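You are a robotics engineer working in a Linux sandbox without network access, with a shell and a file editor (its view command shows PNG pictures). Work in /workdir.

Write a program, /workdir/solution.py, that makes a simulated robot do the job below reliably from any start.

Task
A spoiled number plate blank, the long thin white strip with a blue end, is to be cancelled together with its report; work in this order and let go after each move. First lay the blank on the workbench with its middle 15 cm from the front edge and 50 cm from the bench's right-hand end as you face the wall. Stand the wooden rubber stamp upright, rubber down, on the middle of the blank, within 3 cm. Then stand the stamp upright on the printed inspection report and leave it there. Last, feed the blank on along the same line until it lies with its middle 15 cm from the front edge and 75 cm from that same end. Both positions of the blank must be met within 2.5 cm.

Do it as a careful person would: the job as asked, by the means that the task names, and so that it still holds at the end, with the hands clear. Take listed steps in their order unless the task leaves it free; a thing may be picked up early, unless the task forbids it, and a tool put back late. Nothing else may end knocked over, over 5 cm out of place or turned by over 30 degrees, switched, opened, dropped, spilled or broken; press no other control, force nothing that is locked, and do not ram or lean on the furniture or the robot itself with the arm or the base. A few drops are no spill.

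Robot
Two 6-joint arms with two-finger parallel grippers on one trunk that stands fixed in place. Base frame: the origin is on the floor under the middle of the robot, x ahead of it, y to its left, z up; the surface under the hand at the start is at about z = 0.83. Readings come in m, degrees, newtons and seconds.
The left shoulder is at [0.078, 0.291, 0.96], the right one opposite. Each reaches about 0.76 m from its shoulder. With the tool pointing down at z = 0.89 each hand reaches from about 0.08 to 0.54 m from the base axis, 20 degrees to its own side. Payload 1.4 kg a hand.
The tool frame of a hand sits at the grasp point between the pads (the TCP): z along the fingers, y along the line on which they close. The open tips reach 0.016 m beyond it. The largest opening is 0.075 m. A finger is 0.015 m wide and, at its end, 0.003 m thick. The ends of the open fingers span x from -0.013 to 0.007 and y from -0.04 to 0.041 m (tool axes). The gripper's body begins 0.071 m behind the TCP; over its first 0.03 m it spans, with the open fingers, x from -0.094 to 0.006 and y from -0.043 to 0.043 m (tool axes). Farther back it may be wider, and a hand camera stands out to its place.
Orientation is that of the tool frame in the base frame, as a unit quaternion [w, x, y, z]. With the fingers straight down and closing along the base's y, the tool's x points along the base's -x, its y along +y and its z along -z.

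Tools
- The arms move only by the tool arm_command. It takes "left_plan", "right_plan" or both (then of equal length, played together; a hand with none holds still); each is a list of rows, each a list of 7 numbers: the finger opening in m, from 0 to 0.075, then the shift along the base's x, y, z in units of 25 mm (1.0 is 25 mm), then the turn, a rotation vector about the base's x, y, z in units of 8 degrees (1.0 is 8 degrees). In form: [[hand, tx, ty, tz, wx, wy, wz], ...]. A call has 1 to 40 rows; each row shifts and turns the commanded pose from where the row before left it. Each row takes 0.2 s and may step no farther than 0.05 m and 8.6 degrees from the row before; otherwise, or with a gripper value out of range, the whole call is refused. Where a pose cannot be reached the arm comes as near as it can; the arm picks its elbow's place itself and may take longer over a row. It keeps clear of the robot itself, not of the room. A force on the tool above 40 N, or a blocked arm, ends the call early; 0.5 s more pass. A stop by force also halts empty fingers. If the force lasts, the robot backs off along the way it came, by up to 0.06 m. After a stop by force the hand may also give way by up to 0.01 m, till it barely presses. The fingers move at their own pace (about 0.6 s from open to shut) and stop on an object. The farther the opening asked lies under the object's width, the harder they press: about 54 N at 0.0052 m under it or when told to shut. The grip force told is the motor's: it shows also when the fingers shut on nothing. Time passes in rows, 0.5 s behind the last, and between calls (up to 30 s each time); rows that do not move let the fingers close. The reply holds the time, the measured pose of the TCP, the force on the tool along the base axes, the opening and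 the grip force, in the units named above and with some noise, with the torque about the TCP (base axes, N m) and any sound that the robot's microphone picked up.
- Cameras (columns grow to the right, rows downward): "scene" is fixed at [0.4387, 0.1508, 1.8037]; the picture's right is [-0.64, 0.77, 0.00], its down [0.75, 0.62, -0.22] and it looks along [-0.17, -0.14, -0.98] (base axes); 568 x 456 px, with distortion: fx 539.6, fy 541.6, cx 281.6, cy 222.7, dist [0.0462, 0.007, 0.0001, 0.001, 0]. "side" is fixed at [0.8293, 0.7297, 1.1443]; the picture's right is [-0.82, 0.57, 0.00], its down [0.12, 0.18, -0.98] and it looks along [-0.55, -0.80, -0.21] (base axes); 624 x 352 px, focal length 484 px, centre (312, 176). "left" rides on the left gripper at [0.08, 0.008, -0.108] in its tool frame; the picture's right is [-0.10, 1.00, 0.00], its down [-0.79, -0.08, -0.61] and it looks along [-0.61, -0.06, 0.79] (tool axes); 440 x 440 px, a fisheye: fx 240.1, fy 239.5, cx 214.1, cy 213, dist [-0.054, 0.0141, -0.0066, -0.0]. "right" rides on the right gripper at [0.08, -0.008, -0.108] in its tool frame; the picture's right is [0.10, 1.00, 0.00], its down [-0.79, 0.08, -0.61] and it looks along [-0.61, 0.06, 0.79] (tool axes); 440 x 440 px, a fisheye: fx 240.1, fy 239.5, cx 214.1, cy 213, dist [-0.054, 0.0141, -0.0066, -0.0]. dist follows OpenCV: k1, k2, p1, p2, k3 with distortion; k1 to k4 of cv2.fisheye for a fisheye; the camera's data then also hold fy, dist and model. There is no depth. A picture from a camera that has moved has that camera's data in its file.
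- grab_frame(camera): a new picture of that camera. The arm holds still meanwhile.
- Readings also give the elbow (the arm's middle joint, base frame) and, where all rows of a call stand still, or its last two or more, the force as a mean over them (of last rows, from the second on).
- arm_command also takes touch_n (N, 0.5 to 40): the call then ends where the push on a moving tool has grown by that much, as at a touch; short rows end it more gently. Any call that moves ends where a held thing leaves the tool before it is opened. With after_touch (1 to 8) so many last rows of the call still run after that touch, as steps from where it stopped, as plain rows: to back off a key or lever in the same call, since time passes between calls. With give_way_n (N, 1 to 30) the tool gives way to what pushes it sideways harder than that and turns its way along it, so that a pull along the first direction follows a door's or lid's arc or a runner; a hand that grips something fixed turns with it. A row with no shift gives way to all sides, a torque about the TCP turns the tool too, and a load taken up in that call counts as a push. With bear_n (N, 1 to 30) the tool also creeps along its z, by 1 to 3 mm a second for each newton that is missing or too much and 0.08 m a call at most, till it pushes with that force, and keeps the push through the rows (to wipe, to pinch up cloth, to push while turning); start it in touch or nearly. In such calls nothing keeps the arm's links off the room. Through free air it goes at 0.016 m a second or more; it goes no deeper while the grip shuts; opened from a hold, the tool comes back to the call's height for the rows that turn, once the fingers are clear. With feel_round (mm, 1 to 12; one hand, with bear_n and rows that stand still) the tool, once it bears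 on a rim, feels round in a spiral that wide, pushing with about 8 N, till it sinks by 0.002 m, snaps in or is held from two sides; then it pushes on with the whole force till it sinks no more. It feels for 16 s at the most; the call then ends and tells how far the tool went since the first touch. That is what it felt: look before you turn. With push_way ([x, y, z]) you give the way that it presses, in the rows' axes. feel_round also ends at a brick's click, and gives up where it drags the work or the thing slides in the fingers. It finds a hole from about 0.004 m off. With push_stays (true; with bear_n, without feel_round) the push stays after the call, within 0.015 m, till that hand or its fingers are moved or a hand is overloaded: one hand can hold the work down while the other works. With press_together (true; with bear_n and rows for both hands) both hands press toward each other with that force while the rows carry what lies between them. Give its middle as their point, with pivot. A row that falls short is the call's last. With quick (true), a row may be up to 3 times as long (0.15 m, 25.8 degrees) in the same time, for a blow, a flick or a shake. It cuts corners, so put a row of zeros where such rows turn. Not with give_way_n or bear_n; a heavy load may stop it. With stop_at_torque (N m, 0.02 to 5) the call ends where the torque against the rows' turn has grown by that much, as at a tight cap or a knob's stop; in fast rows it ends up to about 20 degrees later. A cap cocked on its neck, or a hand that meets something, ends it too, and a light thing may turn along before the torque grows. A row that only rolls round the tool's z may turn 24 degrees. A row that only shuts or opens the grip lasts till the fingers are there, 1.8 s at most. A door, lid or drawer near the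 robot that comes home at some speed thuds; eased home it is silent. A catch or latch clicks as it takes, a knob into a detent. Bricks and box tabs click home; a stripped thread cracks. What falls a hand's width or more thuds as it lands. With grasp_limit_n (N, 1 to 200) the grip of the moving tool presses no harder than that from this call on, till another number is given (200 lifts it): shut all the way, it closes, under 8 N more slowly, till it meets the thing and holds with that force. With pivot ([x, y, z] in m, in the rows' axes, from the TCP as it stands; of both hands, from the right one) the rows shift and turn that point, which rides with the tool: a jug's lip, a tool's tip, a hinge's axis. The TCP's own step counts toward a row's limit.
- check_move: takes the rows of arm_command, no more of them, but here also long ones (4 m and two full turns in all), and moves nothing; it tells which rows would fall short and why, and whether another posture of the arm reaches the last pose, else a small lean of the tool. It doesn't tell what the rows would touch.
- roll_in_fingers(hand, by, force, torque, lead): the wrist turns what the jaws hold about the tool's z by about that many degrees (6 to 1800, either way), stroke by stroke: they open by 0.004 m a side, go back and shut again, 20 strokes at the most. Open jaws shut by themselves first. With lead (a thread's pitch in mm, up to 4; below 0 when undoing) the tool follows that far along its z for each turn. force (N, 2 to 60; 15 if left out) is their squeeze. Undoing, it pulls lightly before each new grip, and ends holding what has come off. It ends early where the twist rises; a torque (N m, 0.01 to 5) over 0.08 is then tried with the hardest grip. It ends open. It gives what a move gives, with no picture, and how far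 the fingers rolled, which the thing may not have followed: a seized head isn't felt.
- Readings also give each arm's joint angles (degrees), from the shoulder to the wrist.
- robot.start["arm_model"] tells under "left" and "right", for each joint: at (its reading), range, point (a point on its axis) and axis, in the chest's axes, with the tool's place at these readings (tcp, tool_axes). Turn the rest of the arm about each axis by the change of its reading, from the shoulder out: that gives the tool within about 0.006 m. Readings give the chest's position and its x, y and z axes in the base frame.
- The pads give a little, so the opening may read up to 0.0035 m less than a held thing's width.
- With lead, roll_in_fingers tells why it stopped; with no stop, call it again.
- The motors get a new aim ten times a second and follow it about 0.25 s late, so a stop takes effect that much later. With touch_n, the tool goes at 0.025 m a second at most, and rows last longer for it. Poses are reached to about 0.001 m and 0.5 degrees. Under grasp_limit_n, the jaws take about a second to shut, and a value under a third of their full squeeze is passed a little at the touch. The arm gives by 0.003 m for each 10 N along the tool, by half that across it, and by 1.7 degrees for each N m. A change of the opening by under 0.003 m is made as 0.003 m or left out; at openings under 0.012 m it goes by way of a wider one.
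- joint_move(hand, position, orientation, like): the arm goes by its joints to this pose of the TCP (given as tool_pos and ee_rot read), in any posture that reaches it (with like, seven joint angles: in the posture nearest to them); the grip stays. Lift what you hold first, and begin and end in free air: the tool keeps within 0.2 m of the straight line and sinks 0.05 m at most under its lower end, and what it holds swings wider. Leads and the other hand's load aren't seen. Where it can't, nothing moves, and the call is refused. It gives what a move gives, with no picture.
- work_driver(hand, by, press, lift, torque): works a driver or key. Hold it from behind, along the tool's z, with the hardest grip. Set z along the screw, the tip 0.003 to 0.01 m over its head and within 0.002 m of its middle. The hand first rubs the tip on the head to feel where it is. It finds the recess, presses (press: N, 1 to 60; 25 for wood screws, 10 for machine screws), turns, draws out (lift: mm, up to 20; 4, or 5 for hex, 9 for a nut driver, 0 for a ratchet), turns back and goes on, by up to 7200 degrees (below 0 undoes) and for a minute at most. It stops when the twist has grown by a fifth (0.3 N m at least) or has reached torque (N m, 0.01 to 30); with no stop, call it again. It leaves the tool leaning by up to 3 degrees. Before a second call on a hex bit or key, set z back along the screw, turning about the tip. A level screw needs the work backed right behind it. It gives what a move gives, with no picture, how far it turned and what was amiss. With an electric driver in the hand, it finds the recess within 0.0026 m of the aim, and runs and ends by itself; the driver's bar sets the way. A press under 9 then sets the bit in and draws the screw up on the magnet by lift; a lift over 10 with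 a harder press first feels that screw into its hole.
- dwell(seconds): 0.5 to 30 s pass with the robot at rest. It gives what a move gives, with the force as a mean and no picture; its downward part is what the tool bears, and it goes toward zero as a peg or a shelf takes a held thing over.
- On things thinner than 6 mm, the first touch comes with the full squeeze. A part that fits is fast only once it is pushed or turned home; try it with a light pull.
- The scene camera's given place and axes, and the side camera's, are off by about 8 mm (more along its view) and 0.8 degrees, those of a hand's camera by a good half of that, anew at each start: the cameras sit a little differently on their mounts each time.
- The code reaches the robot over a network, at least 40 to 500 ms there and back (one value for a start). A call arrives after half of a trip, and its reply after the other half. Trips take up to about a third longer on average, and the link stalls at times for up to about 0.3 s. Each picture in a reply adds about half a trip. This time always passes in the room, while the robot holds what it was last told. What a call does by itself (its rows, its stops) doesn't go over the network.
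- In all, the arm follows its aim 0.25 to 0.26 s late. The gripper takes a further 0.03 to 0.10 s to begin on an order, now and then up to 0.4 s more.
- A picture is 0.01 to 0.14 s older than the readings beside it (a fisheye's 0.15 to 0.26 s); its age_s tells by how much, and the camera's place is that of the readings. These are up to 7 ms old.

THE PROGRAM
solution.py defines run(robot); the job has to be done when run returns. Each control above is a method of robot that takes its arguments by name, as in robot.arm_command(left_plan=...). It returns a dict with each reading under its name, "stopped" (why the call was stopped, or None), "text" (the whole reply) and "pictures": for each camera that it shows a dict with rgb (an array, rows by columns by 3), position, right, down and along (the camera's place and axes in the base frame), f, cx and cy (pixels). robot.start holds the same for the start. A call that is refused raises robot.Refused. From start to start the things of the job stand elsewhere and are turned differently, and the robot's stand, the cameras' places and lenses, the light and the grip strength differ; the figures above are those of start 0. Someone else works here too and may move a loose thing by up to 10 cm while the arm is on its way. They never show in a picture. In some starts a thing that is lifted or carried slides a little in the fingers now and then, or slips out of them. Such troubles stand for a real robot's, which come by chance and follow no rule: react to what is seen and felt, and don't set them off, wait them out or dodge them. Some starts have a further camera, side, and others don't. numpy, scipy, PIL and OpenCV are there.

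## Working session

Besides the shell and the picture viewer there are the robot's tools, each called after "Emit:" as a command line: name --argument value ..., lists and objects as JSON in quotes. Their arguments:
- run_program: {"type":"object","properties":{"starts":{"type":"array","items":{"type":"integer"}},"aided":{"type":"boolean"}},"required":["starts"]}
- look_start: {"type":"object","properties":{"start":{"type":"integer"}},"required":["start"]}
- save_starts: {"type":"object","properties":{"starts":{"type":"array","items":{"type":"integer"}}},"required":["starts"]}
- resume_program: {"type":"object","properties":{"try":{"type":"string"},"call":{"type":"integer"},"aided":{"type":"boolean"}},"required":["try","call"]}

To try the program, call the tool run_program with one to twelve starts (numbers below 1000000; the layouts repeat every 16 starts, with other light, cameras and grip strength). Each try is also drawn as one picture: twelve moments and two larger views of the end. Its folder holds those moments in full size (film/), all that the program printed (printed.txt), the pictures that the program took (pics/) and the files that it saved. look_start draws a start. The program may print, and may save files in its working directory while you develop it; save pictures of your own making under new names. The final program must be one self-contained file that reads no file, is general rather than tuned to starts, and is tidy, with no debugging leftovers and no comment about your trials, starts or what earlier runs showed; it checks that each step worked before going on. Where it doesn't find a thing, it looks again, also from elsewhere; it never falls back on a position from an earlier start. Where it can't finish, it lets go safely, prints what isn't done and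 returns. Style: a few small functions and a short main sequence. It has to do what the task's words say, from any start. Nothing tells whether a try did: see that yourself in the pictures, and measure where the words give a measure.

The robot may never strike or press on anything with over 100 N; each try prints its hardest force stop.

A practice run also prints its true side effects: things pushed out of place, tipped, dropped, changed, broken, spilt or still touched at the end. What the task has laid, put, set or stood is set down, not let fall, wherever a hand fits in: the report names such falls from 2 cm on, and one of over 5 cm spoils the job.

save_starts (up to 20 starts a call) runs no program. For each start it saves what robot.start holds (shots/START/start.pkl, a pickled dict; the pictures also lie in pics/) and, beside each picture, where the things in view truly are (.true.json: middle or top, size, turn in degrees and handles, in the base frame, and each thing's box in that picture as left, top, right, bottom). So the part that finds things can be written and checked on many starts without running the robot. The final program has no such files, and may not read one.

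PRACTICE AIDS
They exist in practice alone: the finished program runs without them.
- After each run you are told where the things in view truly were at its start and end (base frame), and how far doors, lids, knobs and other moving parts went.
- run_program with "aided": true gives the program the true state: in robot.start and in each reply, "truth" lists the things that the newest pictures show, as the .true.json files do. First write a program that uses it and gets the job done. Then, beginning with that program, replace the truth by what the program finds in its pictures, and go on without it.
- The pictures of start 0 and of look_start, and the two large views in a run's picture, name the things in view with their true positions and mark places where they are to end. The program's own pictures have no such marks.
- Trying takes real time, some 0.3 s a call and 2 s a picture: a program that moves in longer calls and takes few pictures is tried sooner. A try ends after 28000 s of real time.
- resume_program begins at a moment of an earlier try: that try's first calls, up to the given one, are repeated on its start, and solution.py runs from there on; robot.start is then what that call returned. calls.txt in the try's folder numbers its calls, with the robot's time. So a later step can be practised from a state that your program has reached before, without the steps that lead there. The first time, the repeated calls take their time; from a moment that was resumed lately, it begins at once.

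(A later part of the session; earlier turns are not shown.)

```bash
cd /workdir && cat build.sh && ./build.sh && wc -l solution.py && sed -n 1,380p solution.py
```

```text
#!/bin/sh
cd /workdir
cat part_head.py part_vision.py part_stamp.py part_motion.py > V.py
if [ "$1" = dev ]; then cat V.py dev_tail.py > solution.py; else cp V.py solution.py; fi
python3 -c "import solution" && wc -l V.py
751 V.py
751 solution.py
"""Cancel a number plate blank and its inspection report.

The blank is too wide to grip and too thin to pinch, so both hands slide it under their
fingertips. The left hand stands the stamp on it, the right hand takes the stamp on to the report.

Places on the bench are measured with the fixed scene camera. The arms' readings can be a
centimetre or two off, so each hand takes its last aim from its own camera.
"""
import copy
from collections import namedtuple

import cv2
import numpy as np
from scipy.optimize import least_squares, minimize
from scipy.spatial.transform import Rotation as Rot

FROM_FRONT, FIRST_FROM_END, LAST_FROM_END = 0.15, 0.50, 0.75
BLANK, REPORT = (0.52, 0.11), (0.297, 0.21)     # length, width
TOP = 0.83                                      # rough height of the bench top
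UP = np.array([0.0, 0.0, 1.0])

Rect = namedtuple("Rect", "centre axis")        # flat on the bench; axis points to the left
Edge = namedtuple("Edge", "point axis")         # the bench's front edge
Pose = namedtuple("Pose", "place turn")


def ramp(value, low, high):
    return np.clip((value - low) / (high - low), 0, 1).astype(np.float32)


def heading(degrees):
    return np.array([np.cos(np.radians(degrees)), np.sin(np.radians(degrees))])


def angle(way):
    return np.degrees(np.arctan2(way[1], way[0]))


def across(axis):
    """The way at right angles to a leftward axis that leads toward the wall."""
    return np.array([axis[1], -axis[0]])


def raised(xy, z=0.0):
    xy = np.asarray(xy, float)[..., :2]
    return np.concatenate([xy, np.full(xy.shape[:-1] + (1,), z)], axis=-1)


def gap(a, b):
    return np.linalg.norm(np.asarray(a)[:2] - np.asarray(b)[:2])


# ---------------------------------------------------------------- pictures

CELL = 0.006
GRID = np.array([0.1, -1.0]) + CELL * np.moveaxis(np.mgrid[:160:1, :310:1], 0, -1)


class View:
    """A picture split into colour layers. Its frame places the bench top (z = 0) in the robot's."""

    def __init__(self, picture, frame=None):
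        self.picture = picture
        self.frame = frame or (Rot.identity(), TOP * UP)
        rgb = cv2.GaussianBlur(picture["rgb"].astype(np.float32), (0, 0), 0.7) + 2
        red, green, blue = np.moveaxis(rgb, 2, 0)
        warmth = (red - blue) / (red + blue)
        brown = (warmth > 0.25) & (red > 1.25 * green) & (green > blue) & (red > 40)
        wood = np.median(rgb[brown], axis=0) if brown.any() else np.array([105.0, 62, 40])
        grey = (np.abs(warmth) < 0.18) & (green > 1.7 * wood[1])
        white = np.full(3, 220.0)
        if grey.any():
            white = np.median(rgb[grey & (green >= np.percentile(green[grey], 60))], axis=0)
        cold, warm = ((c[0] - c[2]) / (c[0] + c[2]) for c in (white, wood))
        warmth = (warmth - cold) / (warm - cold)
        # No mix of bench brown and white is yellow, whatever the colour cast.
        normal = np.cross(white, wood)
        yellow = rgb @ normal / np.linalg.norm(normal) / (np.linalg.norm(rgb, axis=2) + 15)
        lit = ramp(rgb.max(axis=2) / wood[0], 0.25, 0.45)
        coloured = ramp(warmth, 0.4, 0.7) * lit
        pale = ramp(green / white[1], 0.45, 0.7) * ramp(np.abs(warmth), 0.55, 0.35)
        navy = ramp(warmth, -0.25, -0.5) * ramp(blue / white[2], 0.25, 0.4)
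        self.wood = coloured * ramp(np.abs(yellow), 0.05, 0.03)
        self.tan = coloured * ramp(yellow, 0.015, 0.04)
        self.sheet = np.maximum(pale, navy) - self.wood

    def in_robot(self, points):
        return self.frame[0].apply(points) + self.frame[1]

    def camera(self):
        return self.frame[0].inv().apply(self.picture["position"] - self.frame[1])

    def pixels(self, points):
        """Columns and rows of points given in the bench's frame."""
        pic = self.picture
        axes = np.array([pic["right"], pic["down"], pic["along"]]) @ self.frame[0].as_matrix()
        x, y, z = np.moveaxis((points - self.camera()) @ axes.T, -1, 0)
        k = np.r_[pic.get("dist", []), np.zeros(5)]
        if pic.get("model") == "fisheye":
            r = np.hypot(x, y) + 1e-9
            t = np.arctan2(r, z)
            scale = t * np.polyval([k[3], k[2], k[1], k[0], 1], t * t) / r
            u, v, seen = x * scale, y * scale, t < 1.2
        else:
            x, y = x / np.maximum(z, 0.01), y / np.maximum(z, 0.01)
            q = x * x + y * y
            scale = np.polyval([k[4], k[1], k[0], 1], q)
            u = x * scale + 2 * k[2] * x * y + k[3] * (q + 2 * x * x)
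            v = y * scale + 2 * k[3] * x * y + k[2] * (q + 2 * y * y)
            seen = q < 1.5
        uv = np.stack([pic["cx"] + pic["f"] * u, pic["cy"] + pic.get("fy", pic["f"]) * v], axis=-1)
        return np.where(seen[..., None], uv, -999.0).astype(np.float32)

    def sample(self, layer, xy, z=0.0):
        return cv2.remap(layer, self.pixels(raised(xy, z)), None, cv2.INTER_LINEAR)

    def moved(self, about, motion):
        """This view with its frame shifted and turned (a rotation vector) about a bench point."""
        turn, other = Rot.from_rotvec(motion[3:]), copy.copy(self)
        about = raised(about)
        other.frame = (self.frame[0] * turn, self.in_robot(about + motion[:3] - turn.apply(about)))
        return other


def trace(view, layer, start, stop, way, reach, first=False):
    """Points near a line where a layer steps from +1 to -1 as one goes along `way`."""
    line = np.linspace(start, stop, max(8, int(gap(start, stop) / 0.005)))
    offsets = np.arange(-reach - 0.01, reach + 0.0105, 0.001)
    profiles = view.sample(layer, line[:, None] + offsets[None, :, None] * way)
    windows = np.lib.stride_tricks.sliding_window_view(profiles, 21, axis=1)
    step = windows @ np.r_[1:11, 0, -10:0] / 110
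    step *= (windows[..., :6].mean(axis=2) > 0.5) & (windows[..., -6:].mean(axis=2) < -0.5)
    if first:
        step *= np.arange(step.shape[1]) < (step > 0).argmax(axis=1)[:, None] + 15
    return (line + offsets[10 + step.argmax(axis=1)][:, None] * way)[step.max(axis=1) > 0]


def front_edge(view):
    """The bench's front edge, or None."""
    points = trace(view, 1 - 2 * view.wood, (0.33, -0.75), (0.33, 0.45), heading(0), 0.22, True)
    best, most = None, 20
    for a in points[::5]:
        for b in points[::5]:
            if b[1] - a[1] > 0.1 and abs(b[0] - a[0]) < 0.4 * (b[1] - a[1]):
                behind = (points - a) @ across((b - a) / gap(a, b))
                votes = np.sum(np.abs(behind) < 0.003) - 2 * np.sum(behind < -0.02)
                if votes > most:
                    best, most = points[np.abs(behind) < 0.003], votes
    if best is None:
        return None
    slope = np.polyfit(best[:, 1], best[:, 0], 1)[0]
    return Edge(best.mean(axis=0), heading(angle((slope, 1))))


def right_corner(view, edge):
    """Where the bench's right-hand end meets the front edge, or None."""
    point, axis = edge
    base = point + axis * (-0.7 - point[1]) / axis[1]
    lit = view.picture["rgb"].max(axis=2) > 20
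    layer = (1 - 2 * view.wood) * cv2.erode(lit.astype(np.float32), np.ones((5, 5)))
    points = trace(view, layer, base + 0.03 * across(axis), base + 0.22 * across(axis), axis, 0.3, True)
    along = (points - point) @ axis
    if len(along) < 10:
        return None
    agreed = along[np.abs(along - np.median(along)) < 0.008]
    return point + axis * agreed.mean() if len(agreed) >= 10 else None


def on_bench(edge, xy):
    depth = (xy - edge.point) @ across(edge.axis)
    return (depth > -0.03) & (depth < 0.7)


def search_rect(view, size, edge, angles):
    """The place where a white rectangle with bare wood around it fits best, and how well."""
    top = view.sample(view.sheet, GRID) * on_bench(edge, GRID)
    local = CELL * np.moveaxis(np.mgrid[-50:51, -50:51], 0, -1)
    best, quality = None, -1
    for axis in map(heading, angles):
        outside = np.maximum(np.abs(local @ axis) - size[0] / 2, np.abs(local @ across(axis)) - size[1] / 2)
        inner, rim = outside < 0, (outside > 0.004) & (outside < 0.025)
        kernel = (inner / inner.sum() - rim / rim.sum()) / 2
        scores = cv2.filter2D(top, -1, kernel, borderType=cv2.BORDER_CONSTANT)
        if scores.max() > quality:
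            best, quality = Rect(GRID.reshape(-1, 2)[scores.argmax()], axis), scores.max()
    return best, quality


def outline(view, rect, size, reach):
    """For each side in view: its points, its outward way and its distance from the middle."""
    sides = []
    for out, half, span in ((rect.axis, *size), (across(rect.axis), *size[::-1])):
        for way in (out, -out):
            middle, spread = rect.centre + way * half / 2, across(way) * span * 0.43
            points = trace(view, view.sheet, middle - spread, middle + spread, way, reach)
            if len(points) >= 6:
                sides.append((points, way, half / 2))
    return sides


def align(view, rect, size, height=1e-5, tilt=1e-5, reaches=(0.03, 0.015, 0.008)):
    """The view with its frame moved so that the pictured rectangle lies on `rect`, or None.

    `height` and `tilt` tell how far the frame may be out of the plane of the bench top."""
    slack = np.array([0.05, 0.05, height, tilt, tilt, 0.1, 0.4])
    for reach in reaches:
        sides = outline(view, rect, size, reach)
        if {half for _, _, half in sides} != {size[0] / 2, size[1] / 2}:
            return None
        points = raised(np.vstack([p for p, _, _ in sides]) - rect.centre)
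        ways = np.vstack([np.tile(way, (len(p), 1)) for p, way, _ in sides])
        halves = np.concatenate([np.full(len(p), half) for p, _, half in sides])
        spots = points + raised(rect.centre)
        zoom = np.linalg.norm(view.pixels(spots + raised(ways) / 1000) - view.pixels(spots), axis=1) * 1000
        camera = view.camera() - raised(rect.centre)

        def misses(x):
            shift, turn, glare = np.split(x * slack, [3, 6])
            back = Rot.from_rotvec(-turn)
            eye, rays = back.apply(camera - shift), back.apply(points - camera)
            hits = eye[:2] - rays[:, :2] * eye[2] / rays[:, 2:]
            return np.r_[(np.sum(hits * ways, axis=1) - halves) * zoom - 0.5 - glare, x]

        view = view.moved(rect.centre, (least_squares(misses, np.zeros(7), loss="soft_l1").x * slack)[:6])
    return view


def find_rect(view, size, edge):
    """The white rectangle of this size as it lies in the view's frame, or None."""
    rect, quality = search_rect(view, size, edge, range(0, 180, 3))
    fitted = align(view, rect, size) if quality > 0.45 else None
    if fitted is None:
        return None
    back = view.frame[0].inv()
    centre = back.apply(fitted.in_robot(raised(rect.centre)) - view.frame[1])
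    return Rect(centre[:2], (back * fitted.frame[0]).apply(raised(rect.axis))[:2])


def reading_error(view, xy):
    """By how much an arm's readings are off near a place on the bench, as a registered view shows."""
    halfway = (view.camera() + raised(xy)) / 2      # here a tilt of the hand matters least
    return view.in_robot(halfway) - halfway - TOP * UP


def register(view, rect, size):
    """A hand camera's view, moved into the frame in which `rect` was measured, or None if it has gone."""
    fitted = align(view, rect, size, height=0.015, tilt=0.03, reaches=(0.08, 0.05, 0.02, 0.008))
    return fitted if fitted and np.linalg.norm(reading_error(fitted, rect.centre)) < 0.065 else None


# An open finger's inner and outer edge as its camera sees them (tool axes), and the way out of it.
FINGER = np.vstack([np.linspace((-0.02, 0.0365, -0.02), (0.007, 0.0365, 0.016), 12),
                    np.linspace((0.007, 0.046, -0.016), (0.007, 0.039, 0.016), 12)])
OUTWARD = np.repeat([(0, -0.001, 0), (0, 0.001, 0)], 12, axis=0)


def mount_error(view, pose):
    """How far a hand's camera sits from its given place (tool axes), judged by the open fingers."""
    light = np.log(cv2.GaussianBlur(view.picture["rgb"].max(axis=2).astype(np.float32), (0, 0), 0.7) + 30)

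    def brightness(points, errors):
        seen = (np.vstack([points, points * (1, -1, 1)]) - errors[:, None]) @ pose.turn.as_matrix().T
        return cv2.remap(light, view.pixels(seen + pose.place - TOP * UP), None, cv2.INTER_LINEAR)

    best = np.zeros(3)
    for step in (0.0015, 0.0005):
        errors = best + step * np.mgrid[-16:17, -10:11, -16:17].reshape(3, -1).T
        steps = brightness(FINGER + OUTWARD, errors) - brightness(FINGER - OUTWARD, errors)
        contrast = np.clip(steps, -0.3, 0.3).mean(axis=1)
        best = errors[contrast.argmax()]
    return best if contrast.max() > 0.2 else np.zeros(3)


# ---------------------------------------------------------------- the stamp in pictures

KNOB = 0.062                                    # height of the knob's widest part
PROFILE = [(0.0165, 0.007), (0.041, 0.007), (0.056, 0.0135), (0.060, 0.0143), (0.065, 0.0143),
           (0.072, 0.012), (0.078, 0.0)]        # height and radius of the handle
RINGS = np.array([raised(r * heading(np.arange(0, 360, 30)).T, z) for z, r in PROFILE])
BLOCK = np.array([(x, y, z) for z in (0.005, 0.0165) for x in (-0.0305, 0.0305) for y in (-0.0155, 0.0155)])
LABEL = np.array([(x, 0.0155, z) for z in (0.003, 0.016) for x in (-0.026, 0.026)])
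RED_BAND = 4
# The ways it can rest: the height of its rubber's middle, and its tilt.
UPRIGHT = [(0.0, Rot.identity())]
FALLEN = [(0.016, Rot.from_euler("x", 90, degrees=True)), (0.016, Rot.from_euler("x", -90, degrees=True)),
          (0.031, Rot.from_euler("y", 107, degrees=True))]


def cut_out(view, point, half=0.08, size=200):
    """The tan layer around a point, enlarged: its corner in the picture, the zoom and the cut-out."""
    zoom = size / 2 / (half * view.picture["f"] / np.linalg.norm(view.camera() - point))
    corner = view.pixels(point) - size / 2 / zoom
    return corner, zoom, cv2.warpAffine(view.tan, np.c_[zoom * np.eye(2), -zoom * corner], (size, size))


def overlap(view, window, stamp):
    """How well the bare wood of a stamp in this pose matches the tan of the picture, from 0 to 1."""
    corner, zoom, tan = window
    eye = stamp.turn.inv().apply(view.camera() - stamp.place)
    parts = [(BLOCK, 1)] + [(LABEL, 0)] * int(eye[1] > LABEL[0, 1])
    parts += [(RINGS[i:i + 2].reshape(-1, 3), int(i != RED_BAND)) for i in range(len(RINGS) - 1)]
    pixels = (view.pixels(stamp.place + stamp.turn.apply(np.vstack([p for p, _ in parts]))) - corner) * zoom
    drawn = np.zeros(tan.shape, np.uint8)
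    for (_, bare), points in zip(parts, np.split(pixels, np.cumsum([len(p) for p, _ in parts]))):
        cv2.fillConvexPoly(drawn, cv2.convexHull(np.int32(points * 16)), bare, shift=4)
    shared = tan[drawn > 0].sum()
    return shared / (tan.sum() + np.count_nonzero(drawn) - shared + 1)


def fit_stamp(view, middle, rest, slack):
    """The best pose near `middle` for one way of resting, and its overlap."""
    window, (height, tilt) = cut_out(view, middle), rest

    def pose(x):
        turn = Rot.from_rotvec(0.4 * x[3] * UP) * tilt
        place = middle + 0.01 * x[:3] - turn.apply(0.03 * UP)
        return Pose(raised(place, height + slack * x[2]), turn)

    def improve(x, spread):
        simplex = x + spread * np.vstack([np.zeros(4), np.eye(4)])
        return minimize(lambda x: 0.005 * x[2] ** 2 - overlap(view, window, pose(x)), x, method="Nelder-Mead",
                        options=dict(initial_simplex=simplex, xatol=0.05, fatol=0.003))

    best = min((improve(np.r_[0, 0, 0, yaw / 0.4], 1) for yaw in np.arange(4) * np.pi / 2), key=lambda r: r.fun)
    best = improve(improve(best.x, 0.6).x, 0.3)
    return pose(best.x), -best.fun


def tan_spots(view, edge):
    """Points over the bench where the picture shows a tan patch of about the stamp's size."""
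    patches = cv2.dilate(np.uint8(view.tan > 0.5), np.ones((5, 5)))
    _, _, stats, centres = cv2.connectedComponentsWithStats(patches)
    spots = raised(GRID[on_bench(edge, GRID)], 0.03)
    pixels = view.pixels(spots)
    for area, centre in zip(stats[1:, cv2.CC_STAT_AREA], centres[1:]):
        if area > 120:
            misses = np.linalg.norm(pixels - centre, axis=1)
            spot = spots[misses.argmin()]
            scale = view.picture["f"] / np.linalg.norm(view.camera() - spot)
            if misses.min() < CELL * scale and 0.0008 < area / scale ** 2 < 0.008:
                yield spot


def upright(stamp):
    return stamp.turn.apply(UP)[2] > 0.9


def find_stamp(view, edge, rests=UPRIGHT + FALLEN, slack=0.0):
    """The pose of the stamp's rubber, or None. `slack` is how unsure the bench's height is."""
    fits = [fit_stamp(view, spot, rest, slack) for spot in tan_spots(view, edge) for rest in rests]
    stamp, quality = max(fits, key=lambda fit: fit[1] + 0.05 * upright(fit[0]), default=(None, 0))
    return stamp if quality > 0.55 else None


# ---------------------------------------------------------------- arms

HANDS = {"left": 1, "right": -1}                # the side that each hand is on
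OPEN, NARROW = 0.075, 0.015
LENS, TIP, WRIST = np.array([[0.08, 0, -0.108], [0.005, 0, 0.016], [-0.045, 0, -0.24]])     # tool axes
ARM = 0.516                                     # shoulder to wrist, stretched out
CLEAR = TOP + 0.14                              # the hands travel this high, or higher
STEEPEST = 56                                   # leaning more, the camera would meet the bench


class Unfinished(Exception):
    """A step of the job could not be done."""


def shoulder(hand):
    return np.array([0.06, 0.3 * HANDS[hand], 0.96])


def pointing(yaw, lean):
    """Fingers down, then swung forward by `lean` degrees in the direction `yaw`."""
    return Rot.from_euler("ZYZ", [yaw, 180 - lean, 0], degrees=True)


def reaching(hand, place, lean):
    return Pose(place, pointing(angle(place - shoulder(hand)), lean))
```

```bash
cd /workdir && sleep 1 && sed -n 380,800p solution.py
```

```text
def lean_of(pose):
    return np.degrees(np.arccos(np.clip(-pose.turn.apply(UP)[2], -1, 1)))


def easy(hand, pose, stretch=0.475):
    """Whether the elbow stays bent in this pose, and the wrist short of its stop."""
    wrist = pose.place + pose.turn.apply(WRIST) - shoulder(hand)
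    out = (np.linalg.norm(wrist[:2]) - 0.02, wrist[2])
    forearm = angle(out) - np.degrees(np.arccos(min(1, np.hypot(*out) / ARM)))
    return np.hypot(*out) < stretch and forearm < lean_of(pose) + 6


def first_easy(hand, poses, **limits):
    return next((pose for pose in poses if easy(hand, pose, **limits)), poses[-1])


def least_lean(hand, places, lowest, most):
    return next((a for a in range(lowest, most) if all(easy(hand, reaching(hand, p, a)) for p in places)), most)


def aloft(hand, pose):
    """The pose at travelling height, leaning as much more as the arm needs up there."""
    place = raised(pose.place, max(pose.place[2], CLEAR))
    extras = np.arange(0, max(1, STEEPEST - lean_of(pose)), 4)
    return first_easy(hand, [Pose(place, pose.turn * Rot.from_euler("y", -a, degrees=True)) for a in extras])


def shifted(pose, shift):
    return Pose(pose.place + shift, pose.turn)


def backed_off(pose):
    return shifted(pose, 0.03 * UP - pose.turn.apply([0, 0, 0.06]))


def lens_at(place, yaw, lean):
    turn = pointing(yaw, lean)
    return Pose(place - turn.apply(LENS), turn)


def parked(hand, ahead=0.27, aside=0.48, yaw=30):
    return Pose(np.array([ahead, aside * HANDS[hand], 1.03]), pointing(yaw * HANDS[hand], 25))


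class Rig:
    """The robot, with the pose and the opening that each hand was last told to take."""

    def __init__(self, robot):
        self.robot, self.reply, self.scene_frame = robot, robot.start, None
        self.aim = {hand: self.pose(hand) for hand in HANDS}
        self.opening = dict.fromkeys(HANDS, OPEN)
        self.mount = {hand: mount_error(View(self.picture(hand)), self.pose(hand)) for hand in HANDS}

    def pose(self, hand):
        turn = Rot.from_quat(np.roll(self.reply[hand + "_ee_rot"], -1))
        return Pose(np.array(self.reply[hand + "_tool_pos"]), turn)

    def picture(self, camera):
        return self.robot.grab_frame(camera=camera)["pictures"][camera]

    def view(self, camera):
        picture = self.picture(camera)
        if camera == "scene":
            return View(picture, self.scene_frame)
        error = self.pose(camera).turn.apply(self.mount[camera])
        return View(dict(picture, position=picture["position"] + error))

    def row(self, hand, start, stop, count=1):
        shift, turn = stop.place - start.place, (stop.turn * start.turn.inv()).as_rotvec(degrees=True)
        return np.r_[self.opening[hand], shift / count / 0.025, turn / count / 8].round(6).tolist()

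    def can_reach(self, hand, poses):
        rows = [self.row(hand, a, b) for a, b in zip([self.aim[hand], *poses], poses)]
        return "fall short" not in self.robot.check_move(**{hand + "_plan": rows})["text"]

    def move(self, goals, step=0.03, **options):
        """Take the hands straight to their goals, by `step` a row. Tells whether they got through."""
        whole = [self.row(hand, self.aim[hand], goal) for hand, goal in goals.items()]
        count = max(max(np.linalg.norm(r[1:4]) * 0.025 / step, np.linalg.norm(r[4:]) * 8 / 7) for r in whole)
        count = min(int(count) + 1, 40)
        for hand, goal in goals.items():
            options[hand + "_plan"] = [self.row(hand, self.aim[hand], goal, count)] * count
        try:
            self.reply = self.robot.arm_command(**options)
        except self.robot.Refused:
            return False
        through = not self.reply["stopped"] and "out of reach" not in self.reply["text"]
        self.aim.update(goals if through else {hand: self.pose(hand) for hand in goals})
        return through

    def travel(self, goals):
        """Go up, across and down to the goals, clear of the things on the bench."""
        low = {hand: aloft(hand, self.aim[hand]) for hand in goals if self.aim[hand].place[2] < CLEAR - 0.02}
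        if low:
            self.move(low)
        high = {hand: aloft(hand, goal) for hand, goal in goals.items()}
        if not self.move(high, 0.04) and not all([self.move({hand: high[hand]}, 0.04) for hand in high]):
            return False
        low = {hand: goal for hand, goal in goals.items() if goal.place[2] < CLEAR}
        return not low or self.move(low)

    def settle(self, hand, goal, step=0.01):
        """Move, then make up for the friction that leaves the arm a little short."""
        aim = goal
        for _ in range(5):
            if not self.move({hand: aim}, step):
                return False
            miss = goal.place - self.pose(hand).place
            if np.linalg.norm(miss) < 0.003:
                break
            aim = shifted(aim, 0.8 * miss)
        return True

    def lower(self, hands, lag):
        """Go down until the bench holds each hand back from its aim by `lag`."""
        for _ in range(12):
            missing = {hand: lag - (self.pose(hand).place - self.aim[hand].place)[2] for hand in hands}
            goals = {hand: shifted(self.aim[hand], -rest * UP) for hand, rest in missing.items() if rest > 0.002}
            if not goals:
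                return True
            if not self.move(goals, 0.005):
                break
        return False

    def grip(self, hand, opening):
        """Open or shut the fingers, and tell how far apart they end."""
        self.opening[hand] = opening
        self.move({hand: self.aim[hand]}, grasp_limit_n=35)
        return self.reply[hand + "_grip_width"]

    def release(self, hand):
        """Open the fingers and draw them back."""
        self.grip(hand, OPEN)
        self.move({hand: backed_off(Pose(self.pose(hand).place, self.aim[hand].turn))}, 0.02)

    def park(self, *where):
        goals = {hand: parked(hand, *where) for hand in HANDS}
        if any(gap(goal.place, self.aim[hand].place) > 0.01 for hand, goal in goals.items()):
            self.travel(goals)
        for hand in HANDS:                      # a move that fell short can leave the reckoning off
            if np.linalg.norm(self.pose(hand).place - self.aim[hand].place) > 0.008:
                self.aim[hand] = self.pose(hand)


def other(hand):
    return "left" if hand == "right" else "right"


# ---------------------------------------------------------------- looking

def look_at(rig, hand, xy, height):
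    """A hand camera's view of a place on the bench, with the other hand out of the way."""
    yaw = angle(xy - shoulder(hand)[:2])
    poses = [lens_at(raised(xy - heading(yaw) * height * np.tan(np.radians(lean + 12)), TOP + height), yaw, lean)
             for lean in range(15, 50, 2)]
    rig.travel({hand: first_easy(hand, poses), other(hand): parked(other(hand))})
    return rig.view(hand)


def search(rig, name, finder):
    """Look for a thing with the fixed camera, the arms parked in two ways, then with the hands."""
    def views():
        for where in ((), (0.15, 0.56, 65)):
            rig.park(*where)
            yield rig.view("scene")
        for ahead, aside in ((0.45, 0.1), (0.6, 0.1), (0.5, 0.4)):
            for hand, side in HANDS.items():
                yield look_at(rig, hand, np.array([ahead, aside * side]), 0.3)

    for view in views():
        found = finder(view)
        if found is not None:
            return found
    raise Unfinished(f"the {name} is nowhere to be seen")


def locate(rig, edge, size):
    return search(rig, "blank" if size == BLANK else "report", lambda view: find_rect(view, size, edge))


def measure_front(rig):
    """The bench's front edge, after the blank's known length has set the fixed camera's scale."""
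    edge = search(rig, "bench's front edge", front_edge)
    rig.park()
    view = rig.view("scene")
    blank = find_rect(view, BLANK, edge)
    scaled = blank and align(view, blank, BLANK, height=0.015)
    if scaled:
        rig.scene_frame = scaled.frame
        edge = front_edge(scaled) or edge
    return edge


def measure_end(rig, edge):
    """The front edge, now given from the bench's right-hand end, as measured from the blank."""
    for aside, height, yaw, lean in ((0.34, 0.35, 0, 25), (0.4, 0.32, -10, 18), (0.48, 0.26, -25, 12)):
        blank = locate(rig, edge, BLANK)
        above = edge.point + edge.axis * (-aside - edge.point[1])
        rig.travel({"right": lens_at(raised(above - [0.03, 0], TOP + height), yaw, lean), "left": parked("left")})
        view = register(rig.view("right"), blank, BLANK)
        corner = view and right_corner(view, edge)
        if corner is not None:
            return Edge(corner, edge.axis)
    raise Unfinished("the bench's right-hand end is nowhere to be seen")


# ---------------------------------------------------------------- sliding the blank

SPREAD = 0.17                                   # the fingertips press this far from the blank's middle
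HOVER = 0.07                                    # they take a last look from this high
PRESS = 0.018                                   # and are aimed this far under where they rest


def touch_blank(rig, blank, goal):
    """Set the fingertips of both hands on the blank. False if it isn't where it was seen."""
    spots, touches = {}, {}
    for hand, side in HANDS.items():
        ends = [raised(rect.centre + side * SPREAD * rect.axis, TOP + 0.02) for rect in (blank, goal)]
        lean = least_lean(hand, [*ends, ends[0] + HOVER * UP], 15, 42)
        turn = reaching(hand, np.mean(ends, axis=0), lean).turn
        spots[hand], touches[hand] = raised(ends[0]), Pose(ends[0] - turn.apply(TIP), turn)
        rig.opening[hand] = NARROW
    if not rig.travel({hand: shifted(pose, HOVER * UP) for hand, pose in touches.items()}):
        return False
    for hand in HANDS:
        view = register(rig.view(hand), blank, BLANK)
        if view is None:
            return False
        touches[hand] = shifted(touches[hand], raised(view.in_robot(spots[hand]) - spots[hand]))
    return rig.move(touches) and rig.lower(HANDS, PRESS)


def drag_blank(rig, blank, goal):
    """Move the pressing fingertips as the blank has to move to its goal."""
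    def tip(hand):
        return rig.pose(hand).place + rig.pose(hand).turn.apply(TIP)

    way = goal.centre - blank.centre
    way += 0.005 * way / np.linalg.norm(way)    # the fingers bend before the blank follows
    ends = {hand: tip(hand) + raised(way + side * SPREAD * (goal.axis - blank.axis)) for hand, side in HANDS.items()}
    for _ in range(12):
        rest = {hand: raised(ends[hand] - tip(hand)) for hand in HANDS}
        most = max(map(np.linalg.norm, rest.values()))
        if most < 0.006 and np.linalg.norm(sum(rest.values())) < 0.006:
            break
        share = min(1, 0.08 / most) if most > 0.03 else 0.8
        goals = {hand: Pose(raised(aim.place + share * rest[hand], rig.pose(hand).place[2] - PRESS), aim.turn)
                 for hand, aim in rig.aim.items()}
        if not rig.move(goals, 0.012):
            break


def lift_off(rig):
    for rise, step in ((0.006, 0.008), (0.04, 0.015)):
        rig.move({hand: Pose(rig.pose(hand).place + rise * UP, rig.aim[hand].turn) for hand in HANDS}, step)
    rig.opening = dict.fromkeys(HANDS, OPEN)


def lay_blank(rig, edge, from_end, within=0.008):
    """Slide the blank until its middle is seen at its place along the bench."""
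    goal = Rect(edge.point + from_end * edge.axis + FROM_FRONT * across(edge.axis), edge.axis)
    for attempt in range(7):
        blank = locate(rig, edge, BLANK)
        if gap(blank.centre, goal.centre) < within + 0.002 * attempt and gap(blank.axis, goal.axis) < 0.1:
            return
        if touch_blank(rig, blank, goal):
            drag_blank(rig, blank, goal)
        lift_off(rig)
    raise Unfinished("the blank did not come to its place")


# ---------------------------------------------------------------- moving the stamp

LIFT = 0.02                                     # carried low, so that a slip does no harm
PADS = np.array([-0.005, 0, -0.004])            # where the knob is held best (tool axes)


def holding(hand, knob, lean):
    pose = reaching(hand, knob, lean)
    return shifted(pose, -pose.turn.apply(PADS))


def carry_path(hand, knob, target, lean):
    """The hand's poses from over the knob toward the target, as far as it reaches with this lean."""
    corner, target = knob, raised(target, knob[2])
    if knob[0] > target[0] + 0.03 and knob[1] > target[1] + 0.1:    # out of the clutter first
        corner = np.r_[target[0], knob[1] - 0.03, knob[2]]
    ends = [holding(hand, place + LIFT * UP, lean) for place in np.linspace(target, corner, 51)]
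    return holding(hand, knob + LIFT * UP, lean), ends[-1], first_easy(hand, ends, stretch=0.49)


def choose_lean(rig, hand, knob, target):
    """A lean of the hand with which it can take the stamp and carry it, or None."""
    for lean in range(least_lean(hand, [knob, raised(target, knob[2])], 35, STEEPEST), 10, -10):
        grasp = holding(hand, knob, lean)
        if rig.can_reach(hand, [backed_off(grasp), grasp, *carry_path(hand, knob, target, lean)]):
            return lean
    return None


def take_knob(rig, hand, knob, lean):
    """Come up to the knob, take new aim and grip it. Gives its place, or None."""
    if not rig.travel({hand: backed_off(holding(hand, knob, lean))}):
        return None
    stamp, quality = fit_stamp(rig.view(hand), raised(knob, 0.03), UPRIGHT[0], slack=0.012)
    if quality < 0.55 or gap(stamp.place, knob) > 0.04:
        return None
    knob = stamp.place + (TOP + KNOB) * UP
    held = rig.settle(hand, holding(hand, knob, lean)) and 0.02 < rig.grip(hand, 0.0) < 0.04
    return knob if held else None


def carry_stamp(rig, edge, hand, stamp, target):
    """Take the stamp by its knob and stand it at the target, or as near as this hand gets."""
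    stamp = find_stamp(look_at(rig, hand, stamp.place[:2], 0.24), edge, UPRIGHT, slack=0.005)
    lean = stamp and choose_lean(rig, hand, raised(stamp.place, TOP + KNOB), target)
    if lean is None:
        return
    knob = take_knob(rig, hand, raised(stamp.place, TOP + KNOB), lean)
    if knob is not None:
        over, corner, end = carry_path(hand, knob, target, lean)
        if rig.settle(hand, over) and rig.move({hand: corner}, 0.008) and rig.settle(hand, end, 0.015):
            rig.move({hand: shifted(rig.aim[hand], -LIFT * UP)}, 0.005)
        if rig.reply[hand + "_grip_width"] > 0.01:
            rig.lower([hand], 0.015)
    rig.release(hand)


def stand_stamp(rig, edge, size, within):
    """Move the stamp until it is seen upright near the middle of the blank or the report."""
    for attempt in range(8):
        rect = locate(rig, edge, size)
        stamp = search(rig, "stamp", lambda view: find_stamp(view, edge))
        if not upright(stamp):
            raise Unfinished("the stamp has fallen over")
        offset = np.array([rect.axis, across(rect.axis)]) @ (stamp.place[:2] - rect.centre)
        if np.linalg.norm(offset / within) < 1 + 0.04 * attempt:
            return
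        hand = "left" if stamp.place[1] > 0 else "right"
        view = register(look_at(rig, hand, rect.centre, 0.3), rect, size)
        if view:
            carry_stamp(rig, edge, hand, stamp, rect.centre + reading_error(view, rect.centre)[:2])
    raise Unfinished("the stamp did not come to its place")


# ---------------------------------------------------------------- the job

ON_BLANK, ON_REPORT = (0.02, 0.02), (0.1, 0.065)    # how near the middle: along and across


def run(robot):
    rig = Rig(robot)
    to_do = ["lay the blank at its first place", "stamp the blank", "stamp the report", "feed the blank on"]
    try:
        edge = measure_end(rig, measure_front(rig))
        lay_blank(rig, edge, FIRST_FROM_END, within=0.04)
        edge = measure_end(rig, edge)           # closer to the end, the blank gives a better measure
        lay_blank(rig, edge, FIRST_FROM_END)
        to_do.pop(0)
        stand_stamp(rig, edge, BLANK, ON_BLANK)
        to_do.pop(0)
        stand_stamp(rig, edge, REPORT, ON_REPORT)
        to_do.pop(0)
        lay_blank(rig, edge, LAST_FROM_END)
        to_do = ["leave the stamp on the report"]
        stand_stamp(rig, edge, REPORT, 1.3 * np.array(ON_REPORT))   # only a look, if it still stands there
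        print("Done.")
    except (Unfinished, robot.Refused) as reason:
        print(f"Stopped because {reason}. Not done: {', '.join(to_do)}.")
    rig.park()
```

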